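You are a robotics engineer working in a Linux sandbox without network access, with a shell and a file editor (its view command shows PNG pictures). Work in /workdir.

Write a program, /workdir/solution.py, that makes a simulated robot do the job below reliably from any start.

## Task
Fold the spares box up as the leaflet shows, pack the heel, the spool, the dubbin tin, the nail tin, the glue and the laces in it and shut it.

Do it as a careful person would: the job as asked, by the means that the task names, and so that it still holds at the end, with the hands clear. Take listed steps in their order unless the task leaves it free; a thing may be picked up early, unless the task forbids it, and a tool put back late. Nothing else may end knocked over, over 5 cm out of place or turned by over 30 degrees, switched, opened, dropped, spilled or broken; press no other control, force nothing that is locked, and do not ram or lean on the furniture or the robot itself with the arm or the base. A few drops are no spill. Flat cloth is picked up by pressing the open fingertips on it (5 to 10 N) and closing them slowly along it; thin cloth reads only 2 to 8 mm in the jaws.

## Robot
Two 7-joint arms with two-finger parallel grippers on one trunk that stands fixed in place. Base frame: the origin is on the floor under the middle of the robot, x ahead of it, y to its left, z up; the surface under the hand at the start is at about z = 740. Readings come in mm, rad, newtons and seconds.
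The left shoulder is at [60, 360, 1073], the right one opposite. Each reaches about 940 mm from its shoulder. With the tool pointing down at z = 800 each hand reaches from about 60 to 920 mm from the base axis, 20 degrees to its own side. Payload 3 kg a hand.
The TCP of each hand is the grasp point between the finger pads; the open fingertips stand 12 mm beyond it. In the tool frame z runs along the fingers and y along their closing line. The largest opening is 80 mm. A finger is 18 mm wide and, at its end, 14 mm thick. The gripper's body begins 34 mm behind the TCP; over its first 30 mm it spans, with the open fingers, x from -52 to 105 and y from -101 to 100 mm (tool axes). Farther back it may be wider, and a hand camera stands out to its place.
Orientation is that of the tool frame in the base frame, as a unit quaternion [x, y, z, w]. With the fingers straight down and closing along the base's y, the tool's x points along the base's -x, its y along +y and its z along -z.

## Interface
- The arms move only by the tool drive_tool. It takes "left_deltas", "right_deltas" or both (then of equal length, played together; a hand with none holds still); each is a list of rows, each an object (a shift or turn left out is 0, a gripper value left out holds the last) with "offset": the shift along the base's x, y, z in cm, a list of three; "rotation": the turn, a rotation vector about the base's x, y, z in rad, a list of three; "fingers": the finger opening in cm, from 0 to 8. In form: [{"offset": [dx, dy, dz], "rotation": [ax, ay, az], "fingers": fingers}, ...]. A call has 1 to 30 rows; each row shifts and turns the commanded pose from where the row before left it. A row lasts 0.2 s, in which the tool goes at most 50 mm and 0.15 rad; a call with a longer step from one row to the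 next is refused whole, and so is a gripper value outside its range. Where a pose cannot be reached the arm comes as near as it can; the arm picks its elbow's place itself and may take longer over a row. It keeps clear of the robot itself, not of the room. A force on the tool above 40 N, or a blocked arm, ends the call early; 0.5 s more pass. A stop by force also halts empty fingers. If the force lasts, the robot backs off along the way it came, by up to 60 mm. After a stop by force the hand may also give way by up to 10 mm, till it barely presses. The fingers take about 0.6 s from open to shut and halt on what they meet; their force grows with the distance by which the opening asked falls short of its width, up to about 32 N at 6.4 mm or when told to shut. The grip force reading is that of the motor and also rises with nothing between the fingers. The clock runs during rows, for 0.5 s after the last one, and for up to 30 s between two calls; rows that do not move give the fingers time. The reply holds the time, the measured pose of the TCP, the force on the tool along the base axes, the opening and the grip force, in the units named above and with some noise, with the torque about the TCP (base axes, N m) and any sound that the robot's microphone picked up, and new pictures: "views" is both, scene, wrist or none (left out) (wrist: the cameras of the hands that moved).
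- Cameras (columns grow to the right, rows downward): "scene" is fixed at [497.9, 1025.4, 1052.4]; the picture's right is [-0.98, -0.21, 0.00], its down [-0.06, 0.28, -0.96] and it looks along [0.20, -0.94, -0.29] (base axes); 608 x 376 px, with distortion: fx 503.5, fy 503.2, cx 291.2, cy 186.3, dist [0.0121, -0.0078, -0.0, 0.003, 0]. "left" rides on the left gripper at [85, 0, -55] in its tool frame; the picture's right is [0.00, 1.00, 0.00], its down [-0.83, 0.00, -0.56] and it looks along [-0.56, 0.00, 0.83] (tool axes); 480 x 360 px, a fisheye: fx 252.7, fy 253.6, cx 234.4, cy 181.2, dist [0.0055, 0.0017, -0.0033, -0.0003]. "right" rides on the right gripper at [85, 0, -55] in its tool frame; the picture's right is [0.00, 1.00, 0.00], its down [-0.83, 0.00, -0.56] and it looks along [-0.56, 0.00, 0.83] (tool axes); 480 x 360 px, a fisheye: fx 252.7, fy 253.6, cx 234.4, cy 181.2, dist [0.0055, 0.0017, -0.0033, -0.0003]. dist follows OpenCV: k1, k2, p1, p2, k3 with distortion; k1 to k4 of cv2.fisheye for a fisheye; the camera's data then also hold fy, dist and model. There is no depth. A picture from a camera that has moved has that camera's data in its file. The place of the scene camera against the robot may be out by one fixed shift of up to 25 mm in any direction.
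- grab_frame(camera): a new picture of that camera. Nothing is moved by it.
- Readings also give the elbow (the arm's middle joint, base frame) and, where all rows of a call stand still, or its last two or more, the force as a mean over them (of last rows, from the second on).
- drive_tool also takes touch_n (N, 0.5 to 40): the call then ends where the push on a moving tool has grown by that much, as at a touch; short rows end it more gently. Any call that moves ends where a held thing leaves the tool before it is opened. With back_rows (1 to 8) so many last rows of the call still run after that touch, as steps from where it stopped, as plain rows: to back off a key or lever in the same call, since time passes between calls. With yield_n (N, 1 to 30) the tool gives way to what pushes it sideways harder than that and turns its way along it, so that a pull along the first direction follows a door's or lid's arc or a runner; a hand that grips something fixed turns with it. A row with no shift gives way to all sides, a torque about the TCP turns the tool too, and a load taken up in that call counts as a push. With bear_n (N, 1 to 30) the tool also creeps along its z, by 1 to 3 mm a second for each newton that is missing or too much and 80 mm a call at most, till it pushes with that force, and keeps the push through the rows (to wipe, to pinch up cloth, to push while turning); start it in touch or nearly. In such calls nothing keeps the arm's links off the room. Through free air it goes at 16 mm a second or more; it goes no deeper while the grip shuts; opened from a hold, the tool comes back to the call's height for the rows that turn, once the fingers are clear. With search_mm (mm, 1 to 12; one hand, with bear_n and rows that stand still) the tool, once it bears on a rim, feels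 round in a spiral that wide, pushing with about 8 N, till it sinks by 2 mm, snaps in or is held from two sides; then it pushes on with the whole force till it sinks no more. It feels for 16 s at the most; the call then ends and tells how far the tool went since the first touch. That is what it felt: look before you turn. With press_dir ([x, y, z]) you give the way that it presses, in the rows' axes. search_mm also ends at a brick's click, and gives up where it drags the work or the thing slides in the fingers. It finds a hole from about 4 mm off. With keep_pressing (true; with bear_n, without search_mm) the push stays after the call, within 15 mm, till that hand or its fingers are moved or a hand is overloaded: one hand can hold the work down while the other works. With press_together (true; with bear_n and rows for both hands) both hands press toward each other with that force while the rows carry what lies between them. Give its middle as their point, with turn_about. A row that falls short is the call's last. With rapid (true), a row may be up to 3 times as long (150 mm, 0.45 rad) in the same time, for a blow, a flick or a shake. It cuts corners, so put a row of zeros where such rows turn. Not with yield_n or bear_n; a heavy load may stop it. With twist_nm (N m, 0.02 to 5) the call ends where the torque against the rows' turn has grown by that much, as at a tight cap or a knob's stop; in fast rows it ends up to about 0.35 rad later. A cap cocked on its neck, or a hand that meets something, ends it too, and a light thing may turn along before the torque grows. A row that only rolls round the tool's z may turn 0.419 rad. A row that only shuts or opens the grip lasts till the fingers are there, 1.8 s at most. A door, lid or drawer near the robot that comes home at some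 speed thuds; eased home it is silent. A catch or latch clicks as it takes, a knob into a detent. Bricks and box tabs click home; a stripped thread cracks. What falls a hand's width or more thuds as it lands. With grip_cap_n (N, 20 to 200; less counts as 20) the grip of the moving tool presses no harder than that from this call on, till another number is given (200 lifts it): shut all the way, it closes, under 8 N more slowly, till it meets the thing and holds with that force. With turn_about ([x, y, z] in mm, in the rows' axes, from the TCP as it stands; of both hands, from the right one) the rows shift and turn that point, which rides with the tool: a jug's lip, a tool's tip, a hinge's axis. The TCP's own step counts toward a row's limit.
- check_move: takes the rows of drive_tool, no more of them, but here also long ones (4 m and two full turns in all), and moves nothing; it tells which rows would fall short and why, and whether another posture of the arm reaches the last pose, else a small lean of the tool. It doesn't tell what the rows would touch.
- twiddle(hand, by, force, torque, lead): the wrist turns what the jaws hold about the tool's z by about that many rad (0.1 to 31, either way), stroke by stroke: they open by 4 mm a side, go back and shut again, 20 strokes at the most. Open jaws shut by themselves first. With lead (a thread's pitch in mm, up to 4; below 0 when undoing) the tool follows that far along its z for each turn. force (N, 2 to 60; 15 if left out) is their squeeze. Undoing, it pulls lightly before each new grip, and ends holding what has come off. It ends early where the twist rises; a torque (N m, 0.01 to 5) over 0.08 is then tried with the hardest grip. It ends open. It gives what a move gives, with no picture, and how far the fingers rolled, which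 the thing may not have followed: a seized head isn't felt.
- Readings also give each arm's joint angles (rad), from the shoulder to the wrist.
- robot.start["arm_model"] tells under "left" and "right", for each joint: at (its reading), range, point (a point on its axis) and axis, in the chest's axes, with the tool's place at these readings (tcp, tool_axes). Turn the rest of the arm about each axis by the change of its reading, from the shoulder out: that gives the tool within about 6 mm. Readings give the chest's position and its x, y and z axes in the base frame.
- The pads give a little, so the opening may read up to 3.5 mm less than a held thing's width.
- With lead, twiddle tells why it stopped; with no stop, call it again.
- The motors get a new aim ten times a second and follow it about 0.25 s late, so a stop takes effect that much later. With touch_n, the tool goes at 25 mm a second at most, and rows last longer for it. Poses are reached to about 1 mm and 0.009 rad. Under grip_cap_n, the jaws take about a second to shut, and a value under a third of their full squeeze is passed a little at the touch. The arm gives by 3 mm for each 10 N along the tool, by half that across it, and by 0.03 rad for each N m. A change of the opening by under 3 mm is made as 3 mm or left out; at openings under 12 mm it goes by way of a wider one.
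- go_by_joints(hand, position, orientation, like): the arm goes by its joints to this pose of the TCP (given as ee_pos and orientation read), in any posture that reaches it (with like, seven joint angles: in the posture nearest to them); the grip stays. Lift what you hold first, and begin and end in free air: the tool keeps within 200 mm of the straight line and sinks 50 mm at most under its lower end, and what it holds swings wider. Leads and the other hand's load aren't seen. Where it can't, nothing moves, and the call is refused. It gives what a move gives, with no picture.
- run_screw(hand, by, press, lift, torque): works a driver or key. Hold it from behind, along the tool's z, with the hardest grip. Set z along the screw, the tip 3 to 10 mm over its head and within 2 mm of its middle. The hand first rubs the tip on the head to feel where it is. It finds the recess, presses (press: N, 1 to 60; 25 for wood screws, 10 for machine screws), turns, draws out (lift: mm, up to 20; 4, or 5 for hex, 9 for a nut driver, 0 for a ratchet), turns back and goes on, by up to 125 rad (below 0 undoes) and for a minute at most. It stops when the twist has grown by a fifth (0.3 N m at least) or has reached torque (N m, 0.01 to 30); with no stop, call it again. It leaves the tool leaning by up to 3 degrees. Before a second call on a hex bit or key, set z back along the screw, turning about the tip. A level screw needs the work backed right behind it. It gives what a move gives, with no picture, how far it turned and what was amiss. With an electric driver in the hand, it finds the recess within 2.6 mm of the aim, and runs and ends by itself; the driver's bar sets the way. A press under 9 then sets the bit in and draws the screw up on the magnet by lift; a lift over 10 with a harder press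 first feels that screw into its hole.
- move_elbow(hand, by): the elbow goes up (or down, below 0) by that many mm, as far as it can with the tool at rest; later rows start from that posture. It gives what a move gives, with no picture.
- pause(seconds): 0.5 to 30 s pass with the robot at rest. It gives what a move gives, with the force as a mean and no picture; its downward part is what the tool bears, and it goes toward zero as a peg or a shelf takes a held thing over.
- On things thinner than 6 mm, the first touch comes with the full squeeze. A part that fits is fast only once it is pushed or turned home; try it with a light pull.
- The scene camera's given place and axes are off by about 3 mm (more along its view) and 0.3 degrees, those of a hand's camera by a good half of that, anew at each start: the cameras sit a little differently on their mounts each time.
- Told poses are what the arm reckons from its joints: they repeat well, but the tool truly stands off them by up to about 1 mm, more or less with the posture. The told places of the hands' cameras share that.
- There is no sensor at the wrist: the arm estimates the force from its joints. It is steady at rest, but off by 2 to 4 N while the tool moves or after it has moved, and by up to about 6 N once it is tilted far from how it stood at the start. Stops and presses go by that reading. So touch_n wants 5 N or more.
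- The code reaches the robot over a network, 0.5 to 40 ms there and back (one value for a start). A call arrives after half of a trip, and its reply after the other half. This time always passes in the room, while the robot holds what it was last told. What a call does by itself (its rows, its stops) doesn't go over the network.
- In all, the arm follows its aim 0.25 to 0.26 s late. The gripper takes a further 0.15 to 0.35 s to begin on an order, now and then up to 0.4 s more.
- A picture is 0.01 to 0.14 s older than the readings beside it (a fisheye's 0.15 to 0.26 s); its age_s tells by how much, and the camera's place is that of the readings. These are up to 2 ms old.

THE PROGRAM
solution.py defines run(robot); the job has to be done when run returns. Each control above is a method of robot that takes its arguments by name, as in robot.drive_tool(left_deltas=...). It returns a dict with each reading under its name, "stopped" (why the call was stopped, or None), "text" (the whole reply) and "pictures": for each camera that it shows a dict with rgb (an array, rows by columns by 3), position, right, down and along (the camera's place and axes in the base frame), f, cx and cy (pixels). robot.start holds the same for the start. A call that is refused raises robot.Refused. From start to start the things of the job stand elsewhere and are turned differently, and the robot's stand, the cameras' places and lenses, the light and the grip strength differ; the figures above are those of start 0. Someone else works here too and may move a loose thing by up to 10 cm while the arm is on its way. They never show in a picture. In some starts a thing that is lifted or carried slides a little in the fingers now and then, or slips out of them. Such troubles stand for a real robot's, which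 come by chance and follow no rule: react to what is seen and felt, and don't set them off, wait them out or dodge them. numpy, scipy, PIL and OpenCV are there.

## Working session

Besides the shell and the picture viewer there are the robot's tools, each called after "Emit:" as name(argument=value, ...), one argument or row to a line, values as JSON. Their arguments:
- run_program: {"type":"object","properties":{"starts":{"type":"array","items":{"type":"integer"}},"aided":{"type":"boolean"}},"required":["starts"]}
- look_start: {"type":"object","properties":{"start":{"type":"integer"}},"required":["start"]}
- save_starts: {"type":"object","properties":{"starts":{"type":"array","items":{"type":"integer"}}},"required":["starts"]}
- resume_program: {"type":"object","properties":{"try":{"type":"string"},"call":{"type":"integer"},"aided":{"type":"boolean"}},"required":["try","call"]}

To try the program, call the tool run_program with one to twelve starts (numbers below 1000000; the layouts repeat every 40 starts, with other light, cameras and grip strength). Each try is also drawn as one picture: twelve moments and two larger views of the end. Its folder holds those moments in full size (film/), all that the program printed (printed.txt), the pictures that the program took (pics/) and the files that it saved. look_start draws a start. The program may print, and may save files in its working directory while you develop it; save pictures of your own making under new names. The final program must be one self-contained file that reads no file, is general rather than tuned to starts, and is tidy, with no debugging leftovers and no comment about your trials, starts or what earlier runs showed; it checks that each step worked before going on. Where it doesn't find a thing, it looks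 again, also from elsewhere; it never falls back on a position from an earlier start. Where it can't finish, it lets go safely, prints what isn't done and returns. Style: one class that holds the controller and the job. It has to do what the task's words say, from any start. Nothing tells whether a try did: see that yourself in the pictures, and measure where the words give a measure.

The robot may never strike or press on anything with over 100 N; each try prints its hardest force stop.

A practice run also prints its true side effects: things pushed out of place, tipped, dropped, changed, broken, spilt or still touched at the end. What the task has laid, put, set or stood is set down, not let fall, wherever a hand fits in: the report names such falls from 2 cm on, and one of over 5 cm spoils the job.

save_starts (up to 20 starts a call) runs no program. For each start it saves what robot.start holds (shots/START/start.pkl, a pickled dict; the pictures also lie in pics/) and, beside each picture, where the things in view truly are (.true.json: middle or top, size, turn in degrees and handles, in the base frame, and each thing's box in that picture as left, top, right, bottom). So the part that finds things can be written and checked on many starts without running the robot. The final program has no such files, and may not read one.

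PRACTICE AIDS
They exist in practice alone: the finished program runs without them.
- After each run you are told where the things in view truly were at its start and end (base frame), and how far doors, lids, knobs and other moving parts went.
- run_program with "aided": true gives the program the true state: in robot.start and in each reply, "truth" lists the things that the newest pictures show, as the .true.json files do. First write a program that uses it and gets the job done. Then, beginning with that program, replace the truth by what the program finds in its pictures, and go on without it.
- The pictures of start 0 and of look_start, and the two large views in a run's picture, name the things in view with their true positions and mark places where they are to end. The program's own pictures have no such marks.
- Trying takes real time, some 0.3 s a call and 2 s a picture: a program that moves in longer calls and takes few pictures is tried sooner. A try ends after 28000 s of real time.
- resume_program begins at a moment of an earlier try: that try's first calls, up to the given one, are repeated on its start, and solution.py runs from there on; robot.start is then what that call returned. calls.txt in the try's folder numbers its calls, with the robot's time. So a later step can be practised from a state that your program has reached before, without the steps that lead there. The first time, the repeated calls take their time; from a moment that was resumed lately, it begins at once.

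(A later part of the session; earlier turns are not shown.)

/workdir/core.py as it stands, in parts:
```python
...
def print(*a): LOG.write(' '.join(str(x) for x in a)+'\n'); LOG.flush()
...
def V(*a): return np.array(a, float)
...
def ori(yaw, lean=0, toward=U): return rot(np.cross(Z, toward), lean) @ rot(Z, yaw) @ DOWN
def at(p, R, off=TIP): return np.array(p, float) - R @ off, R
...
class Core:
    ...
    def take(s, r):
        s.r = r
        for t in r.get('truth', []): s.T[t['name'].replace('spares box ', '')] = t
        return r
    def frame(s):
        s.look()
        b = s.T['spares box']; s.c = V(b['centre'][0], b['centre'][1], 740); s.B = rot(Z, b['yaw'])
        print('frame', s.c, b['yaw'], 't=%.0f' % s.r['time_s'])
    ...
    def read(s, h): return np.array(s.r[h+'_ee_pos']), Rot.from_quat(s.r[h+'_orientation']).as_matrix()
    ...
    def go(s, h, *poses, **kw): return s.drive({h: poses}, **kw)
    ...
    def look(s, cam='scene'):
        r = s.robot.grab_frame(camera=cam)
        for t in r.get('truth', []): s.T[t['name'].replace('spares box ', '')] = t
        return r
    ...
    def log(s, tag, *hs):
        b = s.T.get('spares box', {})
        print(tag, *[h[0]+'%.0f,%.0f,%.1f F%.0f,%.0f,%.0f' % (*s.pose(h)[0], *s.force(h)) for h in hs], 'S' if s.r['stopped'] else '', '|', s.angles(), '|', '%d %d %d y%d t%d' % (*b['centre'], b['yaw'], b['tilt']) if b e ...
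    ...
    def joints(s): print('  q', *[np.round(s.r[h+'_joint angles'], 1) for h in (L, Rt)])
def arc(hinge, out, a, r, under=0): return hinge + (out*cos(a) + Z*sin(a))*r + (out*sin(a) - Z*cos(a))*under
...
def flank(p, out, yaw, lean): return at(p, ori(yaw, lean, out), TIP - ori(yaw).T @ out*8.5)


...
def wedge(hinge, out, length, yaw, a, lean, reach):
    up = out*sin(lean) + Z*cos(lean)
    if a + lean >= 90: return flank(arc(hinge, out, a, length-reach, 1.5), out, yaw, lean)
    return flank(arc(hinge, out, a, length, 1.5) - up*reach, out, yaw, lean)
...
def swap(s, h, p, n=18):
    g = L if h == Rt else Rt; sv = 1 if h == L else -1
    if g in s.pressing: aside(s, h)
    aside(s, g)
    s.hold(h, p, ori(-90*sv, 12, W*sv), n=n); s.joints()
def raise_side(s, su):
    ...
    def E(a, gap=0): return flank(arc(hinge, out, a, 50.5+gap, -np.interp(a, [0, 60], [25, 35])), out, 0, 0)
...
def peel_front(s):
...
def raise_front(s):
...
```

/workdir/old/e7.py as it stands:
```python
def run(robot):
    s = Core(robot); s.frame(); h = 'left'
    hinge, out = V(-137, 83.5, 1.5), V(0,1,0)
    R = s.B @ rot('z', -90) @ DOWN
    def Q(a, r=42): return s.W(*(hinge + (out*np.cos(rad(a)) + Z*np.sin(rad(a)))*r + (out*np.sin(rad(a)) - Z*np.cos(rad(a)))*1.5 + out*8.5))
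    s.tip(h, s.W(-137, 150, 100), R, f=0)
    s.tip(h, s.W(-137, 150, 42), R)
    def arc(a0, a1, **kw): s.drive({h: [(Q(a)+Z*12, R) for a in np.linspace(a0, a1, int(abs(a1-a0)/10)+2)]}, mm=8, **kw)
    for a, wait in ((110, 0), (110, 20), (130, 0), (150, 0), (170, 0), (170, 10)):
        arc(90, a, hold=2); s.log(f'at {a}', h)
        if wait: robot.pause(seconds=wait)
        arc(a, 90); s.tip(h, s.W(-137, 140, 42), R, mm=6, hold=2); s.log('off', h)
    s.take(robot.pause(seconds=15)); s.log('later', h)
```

```bash
cd /workdir && cat core.py && cat e8.py && cat mk.sh last.sh
```

```text
import numpy as np, time
from scipy.spatial.transform import Rotation as Rot
DOWN = np.diag([-1., 1., -1.])
rad = np.radians
LOG = open('log.txt', 'w')
def print(*a): LOG.write(' '.join(str(x) for x in a)+'\n'); LOG.flush()
np.set_printoptions(precision=1, suppress=True, linewidth=200)
def V(*a): return np.array(a, float)
U, W, Z = np.eye(3)
L, Rt = 'left', 'right'
TIP = V(0, 0, 12)
def sin(a): return np.sin(rad(a))
def cos(a): return np.cos(rad(a))
def rot(axis, deg): return Rot.from_rotvec(np.array(axis)/np.linalg.norm(axis)*rad(deg)).as_matrix()
def ori(yaw, lean=0, toward=U): return rot(np.cross(Z, toward), lean) @ rot(Z, yaw) @ DOWN
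def at(p, R, off=TIP): return np.array(p, float) - R @ off, R
class Stop(Exception): pass
class Core:
    def __init__(s, robot):
        s.robot = robot; s.r = robot.start; s.aim = {}; s.T = {}; s.pressing = set()
        for h in (L, Rt): s.sync(h)
        s.take(robot.start)
        s.c = V(0,0,740); s.B = np.eye(3)
    def take(s, r):
        s.r = r
        for t in r.get('truth', []): s.T[t['name'].replace('spares box ', '')] = t
        return r
    def frame(s):
        s.look()
        b = s.T['spares box']; s.c = V(b['centre'][0], b['centre'][1], 740); s.B = rot(Z, b['yaw'])
        print('frame', s.c, b['yaw'], 't=%.0f' % s.r['time_s'])
    def world(s, p, R): return s.c + s.B @ p, s.B @ R
    def local(s, p, R): return s.B.T @ (p - s.c), s.B.T @ R
    def read(s, h): return np.array(s.r[h+'_ee_pos']), Rot.from_quat(s.r[h+'_orientation']).as_matrix()
    def pose(s, h): return s.local(*s.read(h))
    def now(s, h): return s.local(*s.aim[h])
    def force(s, h): return s.B.T @ np.array(s.r[h+'_ft_force'])
    def sync(s, h): s.aim[h] = s.read(h)
    def drive(s, ways, mm=45, ang=.14, f=None, hold=0, **kw):
        rows = {h: [] for h in ways}
        for i in range(len(next(iter(ways.values())))):
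            seg = {}; n = 1
            for h, w in ways.items():
                p, R = s.world(*w[i][:2]); p0, R0 = s.aim[h]
                d = p - p0; a = Rot.from_matrix(R @ R0.T).as_rotvec()
                seg[h] = d, a; s.aim[h] = p, R
                n = max(n, int(np.ceil(max(np.linalg.norm(d)/mm, np.linalg.norm(a)/ang)-1e-6)))
            for h, (d, a) in seg.items():
                rows[h] += [{'offset': list(d/n/10), 'rotation': list(a/n)} for _ in range(n)]
                if len(ways[h][i]) > 2: rows[h][-n]['fingers'] = ways[h][i][2]/10
        for h in rows:
            rows[h] += [{'offset': [0,0,0]} for _ in range(hold)]
            if f is not None: rows[h][0]['fingers'] = f/10
        n = len(next(iter(rows.values())))
        views = kw.pop('views', None)
        if 'press_dir' in kw: kw['press_dir'] = list(s.B @ kw['press_dir'])
        for i in range(0, n, 30):
            k = dict(kw)
            if views and i+30 >= n: k['views'] = views
            s.take(s.robot.drive_tool(**{h+'_deltas': r[i:i+30] for h, r in rows.items()}, **k))
            if s.r['stopped']:
                if 'as was asked' not in s.r['stopped']: print('  STOP', s.r['stopped'])
                break
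        for h in ways:
            e = np.linalg.norm(s.aim[h][0] - s.read(h)[0])
            if e > 9 and h not in s.pressing and not s.r['stopped'] and 'bear_n' not in kw:
                print('  SHORT', h, '%.0f' % e, s.r[h+'_joint angles'], [l for l in s.r['text'].split('\n') if l.split(':')[0] not in s.r]); raise Stop
        if s.r['stopped'] or 'bear_n' in kw or 'yield_n' in kw:
            for h in ways: s.sync(h)
        return s.r
    def go(s, h, *poses, **kw): return s.drive({h: poses}, **kw)
    def by(s, h, d, **kw):
        p, R = s.now(h); return s.go(h, (p+np.array(d), R), **kw)
    def over(s, goals, z=170, **kw):
        ways = {}
        for h in goals:
            if h in s.pressing: s.release(h)
        for h, (p, R) in goals.items():
            p0, R0 = s.now(h); top = max(z, p[2])
            ways[h] = [(V(*p0[:2], max(top, p0[2])), R0), (V(*p[:2], top), R), (p, R)]
        return s.drive(ways, **kw)
    def park(s, h):
        sg = 1 if h == L else -1
        s.over({h: s.local(V(450, 60+sg*380, 1000), DOWN)})
    def look(s, cam='scene'):
        r = s.robot.grab_frame(camera=cam)
        for t in r.get('truth', []): s.T[t['name'].replace('spares box ', '')] = t
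        return r
    def angles(s):
        return ' '.join(''.join(w[0] for w in n.split()).upper()+('d' if n=='lid' else 'l' if n=='lid flap' else '')+'=%.0f' % t['now'] for n, t in sorted(s.T.items()) if abs(t.get('now', 0)) > .9)
    def log(s, tag, *hs):
        b = s.T.get('spares box', {})
        print(tag, *[h[0]+'%.0f,%.0f,%.1f F%.0f,%.0f,%.0f' % (*s.pose(h)[0], *s.force(h)) for h in hs], 'S' if s.r['stopped'] else '', '|', s.angles(), '|', '%d %d %d y%d t%d' % (*b['centre'], b['yaw'], b['tilt']) if b else '', s.r.get('sound', ''))
    def probe(s, h, *poses):
        p0, R0 = s.aim[h]; rows = []
        for q in poses:
            p, R = s.world(*q); rows.append({'offset': list((p-p0)/10), 'rotation': list(Rot.from_matrix(R@R0.T).as_rotvec())}); p0, R0 = p, R
        return s.robot.check_move(**{h+'_deltas': rows})['text']
    def touch(s, h, d=(0,0,-15), n=5, mm=2): return s.by(h, d, touch_n=n, mm=mm)
    def hold(s, h, p, R, n=20, f=0):
        s.over({h: at(V(*p, 14+f/8), R)}, f=f, z=130)
        s.touch(h, (0,0,-25), mm=3)
        s.by(h, (0,0,0), bear_n=n, keep_pressing=True, hold=3, press_dir=-Z); s.pressing.add(h)
    def release(s, h):
        s.by(h, Z*30, hold=1); s.sync(h); s.pressing.discard(h)
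    def joints(s): print('  q', *[np.round(s.r[h+'_joint angles'], 1) for h in (L, Rt)])
def arc(hinge, out, a, r, under=0): return hinge + (out*cos(a) + Z*sin(a))*r + (out*sin(a) - Z*cos(a))*under
def pad(p, out, yaw, lean, w): return at(p, ori(yaw, lean, out), TIP + ori(yaw).T @ out*w/2)
def flank(p, out, yaw, lean): return at(p, ori(yaw, lean, out), TIP - ori(yaw).T @ out*8.5)


EAR = 59.5
def peel_ears(s, su, to=None):
    S = {L: 1, Rt: -1}; w = 50; N = 10
    hinge = {h: V(su*144, 83.5*g, 1.5) for h, g in S.items()}
    e = {h: V(0,0,0) for h in S}
    def P(h, a, c, dz=0): return pad(arc(hinge[h], W*S[h], a, EAR-c) + e[h] + Z*dz, W*S[h], 0, 4.2, w)
    s.over({h: P(h, 0, -4, 6) for h in S}, f=w)
    for h in S:
        s.touch(h, (0,0,-8)); e[h][2] = max((s.now(h)[0] - P(h, 0, -4)[0])[2], -.6) + .1
    s.drive({h: [P(h, 0, -4)] for h in S}, mm=8, hold=2)
    f0 = {h: s.force(h) for h in S}; c = 3
    def n(): return np.mean([(s.force(h)-f0[h])[1]*S[h] for h in S])
    for k in range(4):
        s.drive({h: [P(h, 0, c)] for h in S}, mm=2.5, hold=2)
        if n() > N-1.5: break
        c += np.clip((N-n())/3.5, .5, 2)
    print('dz %.1f %.1f c %.1f n %.1f' % (e[L][2], e[Rt][2], c, n()))
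    s.drive({h: [P(h, 4, c)] for h in S}, mm=2.5)
    if to is not None:
        c0 = s.c; yaw = np.degrees(np.arctan2(s.B[1, 0], s.B[0, 0])); ways = {h: [] for h in S}
        for t in np.linspace(0, 1, 9)[1:]:
            c1, B = c0 + (V(*to, 740)-c0)*t, rot(Z, yaw*(1-t))
            for h in S: p, R = P(h, 4, c); ways[h].append(s.local(c1 + B@p, B@R))
        s.drive(ways, mm=8, ang=.03, hold=1); s.c, s.B = c1, B; s.log('carried n=%.1f' % n())
    s.drive({h: [P(h, a, c) for a in np.linspace(4, 39, 8)[1:]] for h in S}, mm=3, hold=2); s.log('up n=%.1f' % n())
    s.drive({h: [(s.now(h)[0] + W*S[h]*25, s.now(h)[1])] for h in S}, mm=8)
    s.drive({h: [(s.now(h)[0] + W*S[h]*60 + Z*120, s.now(h)[1])] for h in S}); s.log('off')
def wedge(hinge, out, length, yaw, a, lean, reach):
    up = out*sin(lean) + Z*cos(lean)
    if a + lean >= 90: return flank(arc(hinge, out, a, length-reach, 1.5), out, yaw, lean)
    return flank(arc(hinge, out, a, length, 1.5) - up*reach, out, yaw, lean)
def fold_ear(s, su, sv):
    h = L if sv > 0 else Rt; out = W*sv
    def Q(a): return wedge(V(su*132, 83.5*sv, 1.5), out, EAR-np.interp(a, [14, 45], [1, 0]), -90*sv, a, 12, np.interp(a, [12, 30, 70], [4, 9, 18]))
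    p, R = Q(12)
    s.over({h: (p + out*8, R)}, z=110, f=0)
    s.go(h, *[Q(a) for a in (12, 20, 30, 40, 50, 60, 70, 78)], mm=6); s.log('78', h)
    s.go(h, *[Q(a) for a in np.linspace(78, 165, 9)[1:]], mm=10, hold=2); s.log('165', h)
    s.go(h, *[Q(a) for a in np.linspace(165, 80, 6)[1:]], mm=14); s.by(h, out*20+Z*60); s.log('rest')
def aside(s, h):
    sv = 1 if h == L else -1
    s.over({h: at(V(0, sv*240, 150), ori(-45*sv))}, z=130)
def swap(s, h, p, n=18):
    g = L if h == Rt else Rt; sv = 1 if h == L else -1
    if g in s.pressing: aside(s, h)
    aside(s, g)
    s.hold(h, p, ori(-90*sv, 12, W*sv), n=n); s.joints()
def raise_side(s, su):
    h = L if su > 0 else Rt; out = U*su; hinge = V(su*110.5, su*80, 1.5)
    def E(a, gap=0): return flank(arc(hinge, out, a, 50.5+gap, -np.interp(a, [0, 60], [25, 35])), out, 0, 0)
    s.over({h: E(0, 10)}, z=120, f=0); s.joints()
    for a0, a1 in ((0, 30), (30, 60)):
        s.go(h, *[E(a) for a in np.linspace(a0, a1, 6)], mm=6, hold=2); s.log('edge', h)
    s.go(h, E(40, 10), E(20, 25), mm=12); s.log('off')
    def Q(a): return wedge(V(su*110.5, su*45, 1.5), out, 52.5, 0, a, np.interp(a, [40, 90], [18, 8]), np.interp(a, [18, 60], [8, 12]))
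    p, R = Q(18)
    s.go(h, (p + out*12 + Z*25, R), (p + out*8, R))
    s.go(h, *[Q(a) for a in (18, 25, 30, 40, 50)], mm=6, hold=1); s.log('50', h)
    s.go(h, *[Q(a) for a in (60, 70, 78, 85, 92, 96)], mm=6, hold=10); s.log('96', h); s.joints()
    s.by(h, out*50, mm=12); s.by(h, Z*80); s.log('rest')
def peel_front(s):
    h = Rt; out = -W; w = 50; e = V(0,0,0); N = 7
    def P(a, c, dz=0): return pad(arc(V(0, -145, 1.5), out, a, 54-c) + e + Z*dz, out, 0, 4.2, w)
    s.over({h: P(0, -5, 6)}, f=w, z=120)
    s.touch(h, (0,0,-8)); e[2] = max((s.now(h)[0] - P(0, -5)[0])[2], -.6) + .1
    s.go(h, P(0, -5), hold=2); f0 = s.force(h); c = 2
    def n(): return (s.force(h)-f0) @ out
    for k in range(4):
        s.go(h, P(0, c), mm=2.5, hold=2)
        if n() > N-1.5: break
        c += np.clip((N-n())/3.5, .5, 2)
    print('dz %.1f c %.1f n %.1f' % (e[2], c, n()))
    for a0, a1 in ((0, 20), (20, 40), (40, 58)):
        s.go(h, *[P(a, c) for a in np.linspace(a0, a1, 5)[1:]], mm=3, hold=2); s.log('up', h)
    s.by(h, out*40, mm=8); s.log('off')
def raise_front(s):
    h = Rt; out = -W; hinge = V(0, -87, 1.5)
    p, R = wedge(hinge, out, 112, -90, 7, 10, 8.8)
    s.over({h: (p + out*8, R)}, z=90, f=0)
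    s.go(h, *[wedge(hinge, out, r, -90, a, b, 6+a*.4) for a, r, b in ((7, 109, 10), (12, 107, 12), (17, 105, 16), (23, 103, 24), (30, 102, 35))], mm=5); s.log('30', h)
    for a, r, b in ((38, 85, 50), (50, 70, 55), (62, 48, 55), (76, 45, 50), (90, 45, 45)):
        s.go(h, flank(arc(hinge, out, a, r, 1.5), out, -90, b), mm=8, hold=1); s.log(f'{a}', h)
    s.by(h, (0,0,0), hold=10); s.by(h, out*70, mm=12); s.log('rest')
def run(robot):
    s = Core(robot); s.frame(); s.pressing = {Rt}
    try:
        swap(s, L, (20, 0)); s.frame()
        raise_side(s, -1)
        swap(s, L, (0, 0)); s.frame()
        peel_front(s); s.joints(); raise_front(s); s.look(); s.joints()
    except Stop: pass
#!/bin/sh
cat core.py "$1" > solution.py; python3 -m py_compile solution.py
#!/bin/sh
d=$(ls -d runs/* | tail -${1:-1}); for x in $d; do echo $x; cat $x/log.txt | cut -c1-${2:-230}; done
```

```bash
cd /workdir && ls runs && tail -5 runs/019_start30/calls.txt | cut -c1-200
```

```text
003_start0
004_start25
005_start25
006_start25
007_start20
007_start25
007_start30
008_start25
008_start30
009_start25
010_start20
010_start25
010_start30
011_start20
012_start20
012_start25
012_start30
013_start20
013_start30
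014_start25
014_start30
015_start30
016_start30
017_start30
018_start30
019_start30
71 134.0 s drive_tool
72 135.5 s drive_tool
73 136.4 s drive_tool
74 137.3 s drive_tool
75 138.5 s drive_tool
```

Emit:
resume_program(
  try="019_start30",
  call=73,
  aided=true,
)

```text
start 30: the program ran to its end; ended at 154 s after 11 calls; force stops 0; side effects: spares box is still touched; spares box left front ear is still touched; picture: runs/020_start30/film.png
truly, at the start (base frame, mm): spares box middle [512.0, 126.0, 741.0], turned 11.0 degrees; heel middle [706.0, -129.0, 748.0], turned -102.0 degrees; spares box inside top [512.0, 127.0, 743.0], turned 11.0 degrees; spool middle [673.0, -286.0, 751.0], turned -104.0 degrees; dubbin tin middle [553.0, -304.0, 748.0], turned 21.0 degrees; nail tin middle [582.0, -145.0, 748.0], turned -157.0 degrees; glue middle [404.0, -170.0, 749.0], turned -44.0 degrees; laces middle [547.0, -221.0, 749.0], turned -9.0 degrees; spares box right side middle [648.0, 152.0, 741.0], turned to 0.0 degrees (shut 90.0, open 0.0); spares box back wall middle [491.0, 237.0, 741.0], turned to -0.0 degrees (shut 90.0, open 0.0); spares box right back ear middle [627.0, 262.0, 741.0], turned to 0.0 degrees (shut 90.0, open 0.0); spares box front wall middle [534.0, 15.0, 741.0], turned to -0.0 degrees (shut 90.0, open 0.0); spares box right front ear middle [669.0, 41.0, 741.0], turned to -0.0 degrees (shut 90.0, open 0.0); spares box wall top middle [539.0, -15.0, 741.0], turned to -0.0 degrees (shut 90.0, open 0.0); spares box left side middle [377.0, 100.0, 741.0], turned to 0.0 degrees (shut 90.0, open 0.0); spares box inner wall middle [545.0, -44.0, 741.0], turned to -0.0 degrees (shut 90.0, open 0.0)
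truly, at the end (base frame, mm): spares box middle [507.0, 110.0, 741.0], turned 1.0 degrees; heel middle [706.0, -129.0, 748.0], turned -102.0 degrees; spares box inside top [507.0, 111.0, 743.0], turned 1.0 degrees; spool middle [673.0, -286.0, 751.0], turned -104.0 degrees; dubbin tin middle [553.0, -304.0, 748.0], turned 21.0 degrees; nail tin middle [582.0, -145.0, 748.0], turned -157.0 degrees; glue middle [404.0, -170.0, 749.0], turned -44.0 degrees; laces middle [547.0, -221.0, 749.0], turned -9.0 degrees; spares box left front ear middle [388.0, 23.0, 780.0], turned to 86.3 degrees (shut 90.0, open 0.0); spares box left side middle [372.0, 108.0, 754.0], turned to 28.3 degrees (shut 90.0, open 0.0); spares box right side middle [636.0, 111.0, 762.0], turned to 49.0 degrees (shut 90.0, open 0.0); spares box back wall middle [506.0, 223.0, 741.0], turned to 0.1 degrees (shut 90.0, open 0.0); spares box front wall middle [509.0, -4.0, 742.0], turned to 0.0 degrees (shut 90.0, open 0.0); spares box right back ear middle [613.0, 197.0, 781.0], turned to 84.6 degrees (shut 90.0, open 0.0); spares box right front ear middle [615.0, 26.0, 781.0], turned to 85.5 degrees (shut 90.0, open 0.0); spares box wall top middle [509.0, -33.0, 742.0], turned to -0.0 degrees (shut 90.0, open 0.0)
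truly, parts that move: spares box right side turns from 90 (shut) to 0 (open) degrees: 0 at the start, 0 to 92 on the way, 49 at the end; spares box back wall turns from 90 (shut) to 0 (open) degrees: -0 at the start, -0 to 0.1 on the way, 0.1 at the end; spares box right back ear turns from 90 (shut) to 0 (open) degrees: 0 at the start, 0 to 86.2 on the way, 84.6 at the end; spares box front wall turns from 90 (shut) to 0 (open) degrees: -0 at the start, -0 to -0 on the way, 0 at the end; spares box right front ear turns from 90 (shut) to 0 (open) degrees: -0 at the start, -0 to 85.5 on the way, 85.5 at the end; spares box wall top turns from 90 (shut) to 0 (open) degrees: -0 at the start, -0 to -0 on the way, -0 at the end; spares box left side turns from 90 (shut) to 0 (open) degrees: 0 at the start, 0 to 28.3 on the way, 28.3 at the end; spares box inner wall turns from 90 (shut) to 0 (open) degrees: -0 at the start, -0 to -0 on the way, -0 at the end
```

```bash
cd /workdir && ./last.sh
```

```text
runs/020_start30
frame [506. 110. 740.] 0.0 t=136
  q [-0.1  0.6  0.5  2.3 -0.3  0.2 -1. ] [ 0.3  0.1  0.2  2.4 -0.   0.6 -0.3]
frame [506. 110. 740.] 0.0 t=148
  q [-0.1  0.6  0.5  2.3 -0.3  0.2 -1. ] [ 0.7  0.4  0.2  2.5 -0.3  0.3  1.2]
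edge r-150,-79,65.1 F-5,-2,-2  | LBE=84 LFE=86 LS=26 RBE=85 RFE=86 RS=49 | 507 110 741 y1 t0 
  SHORT right 35 [0.667, 0.367, 0.222, 2.409, -0.211, 0.382, 1.063] []
```

View /workdir/runs/020_start30/film.png

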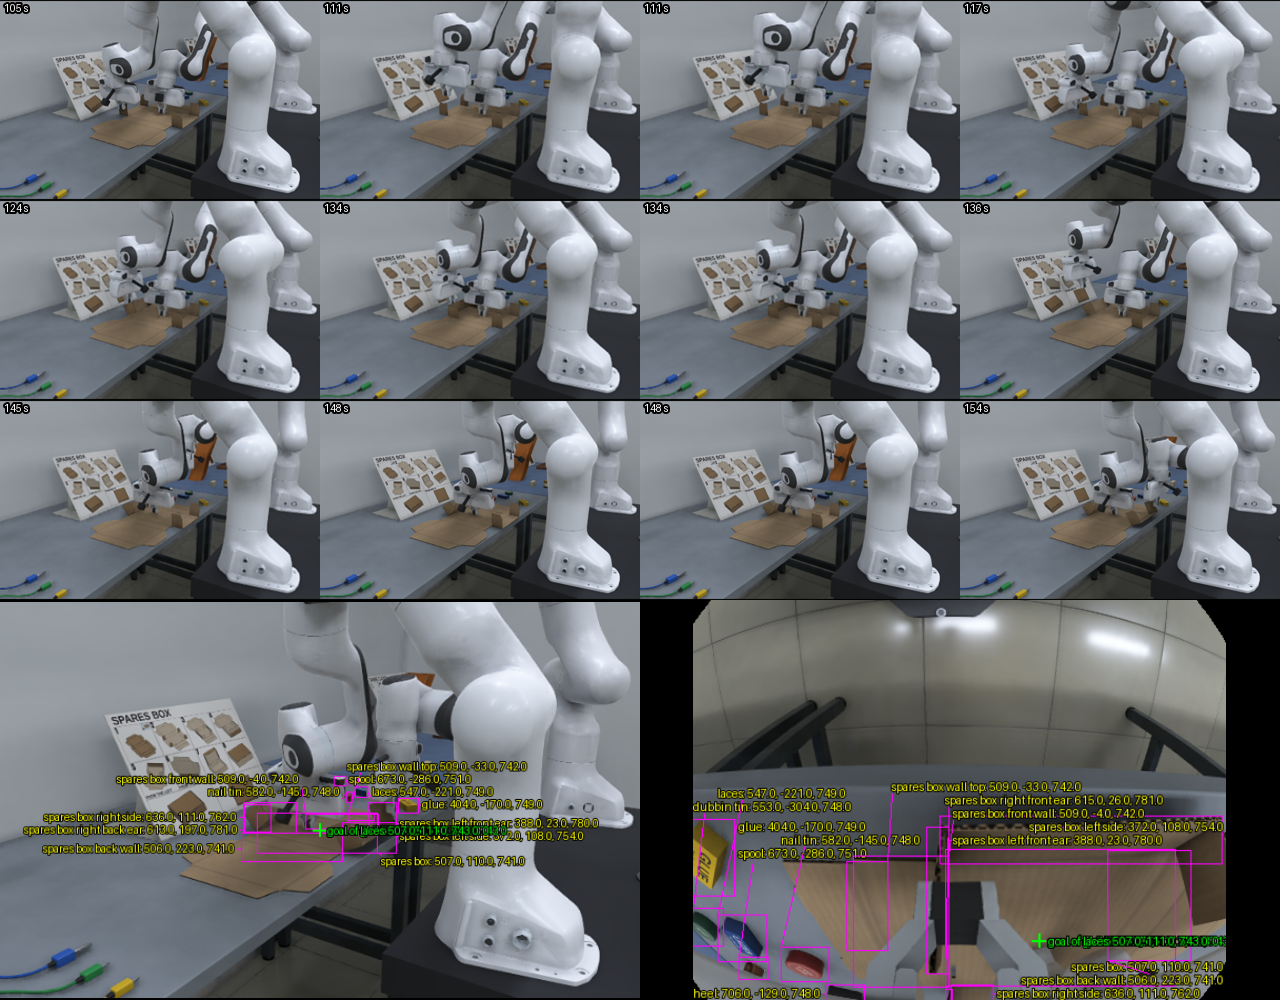

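```bash
cd /workdir && grep -n "swap\|hold(" old/e7.py e7.py 2>/dev/null | head; python3 - <<'E'
import re
s=open('e8.py').read()
print(s[:600])
E
cat > e9.py <<'E'

def run(robot):
    s = Core(robot); s.frame(); s.pressing = {Rt}
    try:
        su = 1; h = L; out = U
        def Q(a): return wedge(V(su*110.5, su*45, 1.5), out, 52.5, 0, a, np.interp(a, [40, 90], [18, 8]), np.interp(a, [18, 60], [8, 12]))
        p, R = Q(45)
        s.log('start')
        s.go(h, (p + out*12 + Z*25, R), (p + out*8, R))
        for T in (5, 30, 30):
            s.go(h, *[Q(a) for a in (45, 50, 60, 70, 78, 85, 92, 96)], mm=6, hold=3); s.log('96', h)
            for k in range(max(1, T//10)):
                s.take(robot.pause(seconds=min(T, 10))); s.log('held', h)
            s.go(h, *[Q(a) for a in (92, 78, 60, 45)], mm=8, hold=3); s.look(); s.log('rest', h)
        s.take(robot.pause(seconds=10)); s.look(); s.log('later')
    except Stop: pass
E
./mk.sh e9.py
```

```text
def run(robot):
    s = Core(robot); s.frame(); s.pressing = {Rt}
    try:
        swap(s, L, (20, 0)); s.frame()
        raise_side(s, -1)
        swap(s, L, (0, 0)); s.frame()
        peel_front(s); s.joints(); raise_front(s); s.look(); s.joints()
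    except Stop: pass
```

Emit:
resume_program(
  try="019_start30",
  call=73,
  aided=true,
)

```text
start 30: the program ran to its end; ended at 235 s after 20 calls; force stops 0; side effects: spares box is still touched; picture: runs/021_start30/film.png
truly, at the start (base frame, mm): spares box middle [512.0, 126.0, 741.0], turned 11.0 degrees; heel middle [706.0, -129.0, 748.0], turned -102.0 degrees; spares box inside top [512.0, 127.0, 743.0], turned 11.0 degrees; spool middle [673.0, -286.0, 751.0], turned -104.0 degrees; dubbin tin middle [553.0, -304.0, 748.0], turned 21.0 degrees; nail tin middle [582.0, -145.0, 748.0], turned -157.0 degrees; glue middle [404.0, -170.0, 749.0], turned -44.0 degrees; laces middle [547.0, -221.0, 749.0], turned -9.0 degrees; spares box right side middle [648.0, 152.0, 741.0], turned to 0.0 degrees (shut 90.0, open 0.0); spares box back wall middle [491.0, 237.0, 741.0], turned to -0.0 degrees (shut 90.0, open 0.0); spares box right back ear middle [627.0, 262.0, 741.0], turned to 0.0 degrees (shut 90.0, open 0.0); spares box front wall middle [534.0, 15.0, 741.0], turned to -0.0 degrees (shut 90.0, open 0.0); spares box right front ear middle [669.0, 41.0, 741.0], turned to -0.0 degrees (shut 90.0, open 0.0); spares box wall top middle [539.0, -15.0, 741.0], turned to -0.0 degrees (shut 90.0, open 0.0); spares box left side middle [377.0, 100.0, 741.0], turned to 0.0 degrees (shut 90.0, open 0.0); spares box inner wall middle [545.0, -44.0, 741.0], turned to -0.0 degrees (shut 90.0, open 0.0)
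truly, at the end (base frame, mm): spares box middle [506.0, 111.0, 741.0], turned 1.0 degrees; heel middle [706.0, -129.0, 748.0], turned -102.0 degrees; spares box inside top [506.0, 113.0, 743.0], turned 1.0 degrees; dubbin tin middle [553.0, -304.0, 748.0], turned 21.0 degrees; glue middle [404.0, -170.0, 749.0], turned -44.0 degrees; laces middle [547.0, -221.0, 749.0], turned -9.0 degrees; spares box right side middle [633.0, 113.0, 763.0], turned to 53.5 degrees (shut 90.0, open 0.0); spares box right back ear middle [608.0, 199.0, 780.0], turned to 84.6 degrees (shut 90.0, open 0.0); spares box front wall middle [508.0, -2.0, 742.0], turned to 0.0 degrees (shut 90.0, open 0.0); spares box back wall middle [503.0, 224.0, 741.0], turned to 0.0 degrees (shut 90.0, open 0.0); spares box left side middle [367.0, 108.0, 742.0], turned to 0.0 degrees (shut 90.0, open 0.0); spares box right front ear middle [611.0, 27.0, 780.0], turned to 85.4 degrees (shut 90.0, open 0.0); spares box wall top middle [508.0, -32.0, 742.0], turned to -0.0 degrees (shut 90.0, open 0.0); spares box left front ear middle [369.0, 23.0, 771.0], turned to 85.0 degrees (shut 90.0, open 0.0); spares box left back ear middle [366.0, 195.0, 771.0], turned to 84.1 degrees (shut 90.0, open 0.0); spares box inner wall middle [509.0, -61.0, 742.0], turned to -0.0 degrees (shut 90.0, open 0.0)
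truly, parts that move: spares box right side turns from 90 (shut) to 0 (open) degrees: 0 at the start, 0 to 92 on the way, 53.5 at the end; spares box back wall turns from 90 (shut) to 0 (open) degrees: -0 at the start, -0 to -0 on the way, 0 at the end; spares box right back ear turns from 90 (shut) to 0 (open) degrees: 0 at the start, 0 to 84.7 on the way, 84.6 at the end; spares box front wall turns from 90 (shut) to 0 (open) degrees: -0 at the start, -0 to -0 on the way, 0 at the end; spares box right front ear turns from 90 (shut) to 0 (open) degrees: -0 at the start, -0 to 85.5 on the way, 85.4 at the end; spares box wall top turns from 90 (shut) to 0 (open) degrees: -0 at the start, -0 to -0 on the way, -0 at the end; spares box left side turns from 90 (shut) to 0 (open) degrees: 0 at the start, 0 to 0 on the way, 0 at the end; spares box inner wall turns from 90 (shut) to 0 (open) degrees: -0 at the start, -0 to -0 on the way, -0 at the end
```

```bash
cd /workdir && ./last.sh
```

```text
runs/021_start30
frame [506. 110. 740.] 0.0 t=136
start  | LBE=84 LFE=85 RBE=85 RFE=86 RS=49 | 506 110 741 y0 t0 
96 l122,46,53.5 F10,-0,-1  | LBE=84 LFE=85 RBE=85 RFE=86 RS=92 | 506 110 741 y1 t0 
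held l121,46,53.4 F9,-0,-1  | LBE=84 LFE=85 RBE=85 RFE=86 RS=92 | 506 110 741 y1 t0 
rest l157,45,35.8 F1,-1,-2  | LBE=84 LFE=85 RBE=85 RFE=86 RS=53 | 506 110 741 y1 t0 
96 l121,45,53.4 F9,-1,-2  | LBE=84 LFE=85 RBE=85 RFE=86 RS=92 | 506 111 741 y1 t0 
held l121,45,53.7 F10,-2,-3  | LBE=84 LFE=85 RBE=85 RFE=86 RS=92 | 506 111 741 y1 t0 
held l121,45,53.6 F9,-2,-3  | LBE=84 LFE=85 RBE=85 RFE=85 RS=92 | 506 111 741 y1 t0 
held l120,45,53.5 F9,-2,-3  | LBE=84 LFE=85 RBE=85 RFE=85 RS=92 | 505 111 741 y1 t0 
rest l157,45,35.2 F0,-0,-2  | LBE=84 LFE=85 RBE=85 RFE=85 RS=54 | 505 111 741 y1 t0 
96 l121,46,53.0 F10,-0,-1  | LBE=84 LFE=85 RBE=85 RFE=85 RS=92 | 505 111 741 y1 t0 
held l121,46,53.0 F9,-0,-1  | LBE=84 LFE=85 RBE=85 RFE=85 RS=92 | 505 111 741 y1 t0 
held l120,46,52.9 F9,-0,-1  | LBE=84 LFE=85 RBE=85 RFE=85 RS=92 | 505 111 741 y1 t0 
held l120,46,52.9 F9,0,-1  | LBE=84 LFE=85 RBE=85 RFE=85 RS=92 | 505 111 741 y1 t0 
rest l157,45,35.3 F2,-1,-1  | LBE=84 LFE=85 RBE=85 RFE=85 RS=54 | 505 111 741 y1 t0 
later  | LBE=84 LFE=85 RBE=85 RFE=85 RS=54 | 506 111 741 y1 t0 
```

```bash
cd /workdir
python3 - <<'E'
s=open('core.py').read()
s=s.replace("def swap(s, h, p, n=18):","def swap(s, h, p, n=18, lean=20):").replace("ori(-90*sv, 12, W*sv), n=n)","ori(-90*sv, lean, W*sv), n=n)")
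s=s.replace("""    def E(a, gap=0): return flank(arc(hinge, out, a, 50.5+gap, -np.interp(a, [0, 60], [25, 35])), out, 0, 0)
""","""    def E(a, gap=0): return at(arc(hinge, out, a, 50.5+gap, -np.interp(a, [0, 60], [25, 35])) + out*8.5, ori(0, 12, W*su))
""").replace("hinge = V(su*110.5, su*80, 1.5)","hinge = V(su*110.5, su*81, 1.5)")
s=s.replace("""    def Q(a): return wedge(V(su*110.5, su*45, 1.5), out, 52.5, 0, a, np.interp(a, [40, 90], [18, 8]), np.interp(a, [18, 60], [8, 12]))
""","""    def Q(a): return wedge(V(su*110.5, su*45, 1.5), out, 52.5, 0, a, np.interp(a, [40, 90], [18, 10]), np.interp(a, [18, 60], [8, 12]))
""")
open('core.py','w').write(s)
E
cat > e9.py <<'E'

def run(robot):
    s = Core(robot); s.frame(); s.pressing = {Rt}
    try:
        swap(s, L, (25, 35)); s.frame()
        raise_side(s, -1)
        peel_front(s); s.joints(); raise_front(s); s.look(); s.joints()
    except Stop: pass
E
./mk.sh e9.py; tail -3 runs/021_start30/calls.txt
```

```text
91 224.3 s grab_frame
92 234.8 s pause
93 234.8 s grab_frame
```

Emit:
resume_program(
  try="019_start30",
  call=73,
  aided=true,
)

```text
start 30: the program ran to its end; ended at 205 s after 38 calls; force stops 1, the hardest at 40 N; side effects: spares box is still touched; picture: runs/022_start30/film.png
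truly, at the start (base frame, mm): spares box middle [512.0, 126.0, 741.0], turned 11.0 degrees; heel middle [706.0, -129.0, 748.0], turned -102.0 degrees; spares box inside top [512.0, 127.0, 743.0], turned 11.0 degrees; spool middle [673.0, -286.0, 751.0], turned -104.0 degrees; dubbin tin middle [553.0, -304.0, 748.0], turned 21.0 degrees; nail tin middle [582.0, -145.0, 748.0], turned -157.0 degrees; glue middle [404.0, -170.0, 749.0], turned -44.0 degrees; laces middle [547.0, -221.0, 749.0], turned -9.0 degrees; spares box right side middle [648.0, 152.0, 741.0], turned to 0.0 degrees (shut 90.0, open 0.0); spares box back wall middle [491.0, 237.0, 741.0], turned to -0.0 degrees (shut 90.0, open 0.0); spares box right back ear middle [627.0, 262.0, 741.0], turned to 0.0 degrees (shut 90.0, open 0.0); spares box front wall middle [534.0, 15.0, 741.0], turned to -0.0 degrees (shut 90.0, open 0.0); spares box right front ear middle [669.0, 41.0, 741.0], turned to -0.0 degrees (shut 90.0, open 0.0); spares box wall top middle [539.0, -15.0, 741.0], turned to -0.0 degrees (shut 90.0, open 0.0); spares box left side middle [377.0, 100.0, 741.0], turned to 0.0 degrees (shut 90.0, open 0.0); spares box inner wall middle [545.0, -44.0, 741.0], turned to -0.0 degrees (shut 90.0, open 0.0)
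truly, at the end (base frame, mm): spares box middle [508.0, 138.0, 741.0], turned -1.0 degrees; heel middle [706.0, -129.0, 748.0], turned -102.0 degrees; spares box inside top [508.0, 140.0, 743.0], turned -1.0 degrees; spool middle [673.0, -286.0, 751.0], turned -104.0 degrees; nail tin middle [582.0, -145.0, 748.0], turned -157.0 degrees; glue middle [404.0, -170.0, 749.0], turned -44.0 degrees; laces middle [547.0, -221.0, 749.0], turned -9.0 degrees; spares box inner wall middle [504.0, -19.0, 788.0], turned to 3.4 degrees (shut 90.0, open 0.0); spares box wall top middle [505.0, 2.0, 768.0], turned to 14.5 degrees (shut 90.0, open 0.0); spares box front wall middle [505.0, 28.0, 754.0], turned to 26.8 degrees (shut 90.0, open 0.0); spares box right side middle [637.0, 136.0, 761.0], turned to 48.5 degrees (shut 90.0, open 0.0); spares box back wall middle [510.0, 252.0, 741.0], turned to -0.0 degrees (shut 90.0, open 0.0); spares box right back ear middle [617.0, 222.0, 781.0], turned to 83.9 degrees (shut 90.0, open 0.0); spares box right front ear middle [613.0, 50.0, 781.0], turned to 84.9 degrees (shut 90.0, open 0.0); spares box left back ear middle [402.0, 227.0, 781.0], turned to 83.5 degrees (shut 90.0, open 0.0); spares box left side middle [378.0, 141.0, 761.0], turned to 47.3 degrees (shut 90.0, open 0.0)
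truly, parts that move: spares box right side turns from 90 (shut) to 0 (open) degrees: 0 at the start, 0 to 49 on the way, 48.5 at the end; spares box back wall turns from 90 (shut) to 0 (open) degrees: -0 at the start, -0 to 1.8 on the way, -0 at the end; spares box right back ear turns from 90 (shut) to 0 (open) degrees: 0 at the start, 0 to 84.7 on the way, 83.9 at the end; spares box front wall turns from 90 (shut) to 0 (open) degrees: -0 at the start, -0 to 54.2 on the way, 26.8 at the end; spares box right front ear turns from 90 (shut) to 0 (open) degrees: -0 at the start, -0 to 85.5 on the way, 84.9 at the end; spares box wall top turns from 90 (shut) to 0 (open) degrees: -0 at the start, -0 to 34.6 on the way, 14.5 at the end; spares box left side turns from 90 (shut) to 0 (open) degrees: 0 at the start, 0 to 90.4 on the way, 47.3 at the end; spares box inner wall turns from 90 (shut) to 0 (open) degrees: -0 at the start, -0 to 16 on the way, 3.4 at the end
```

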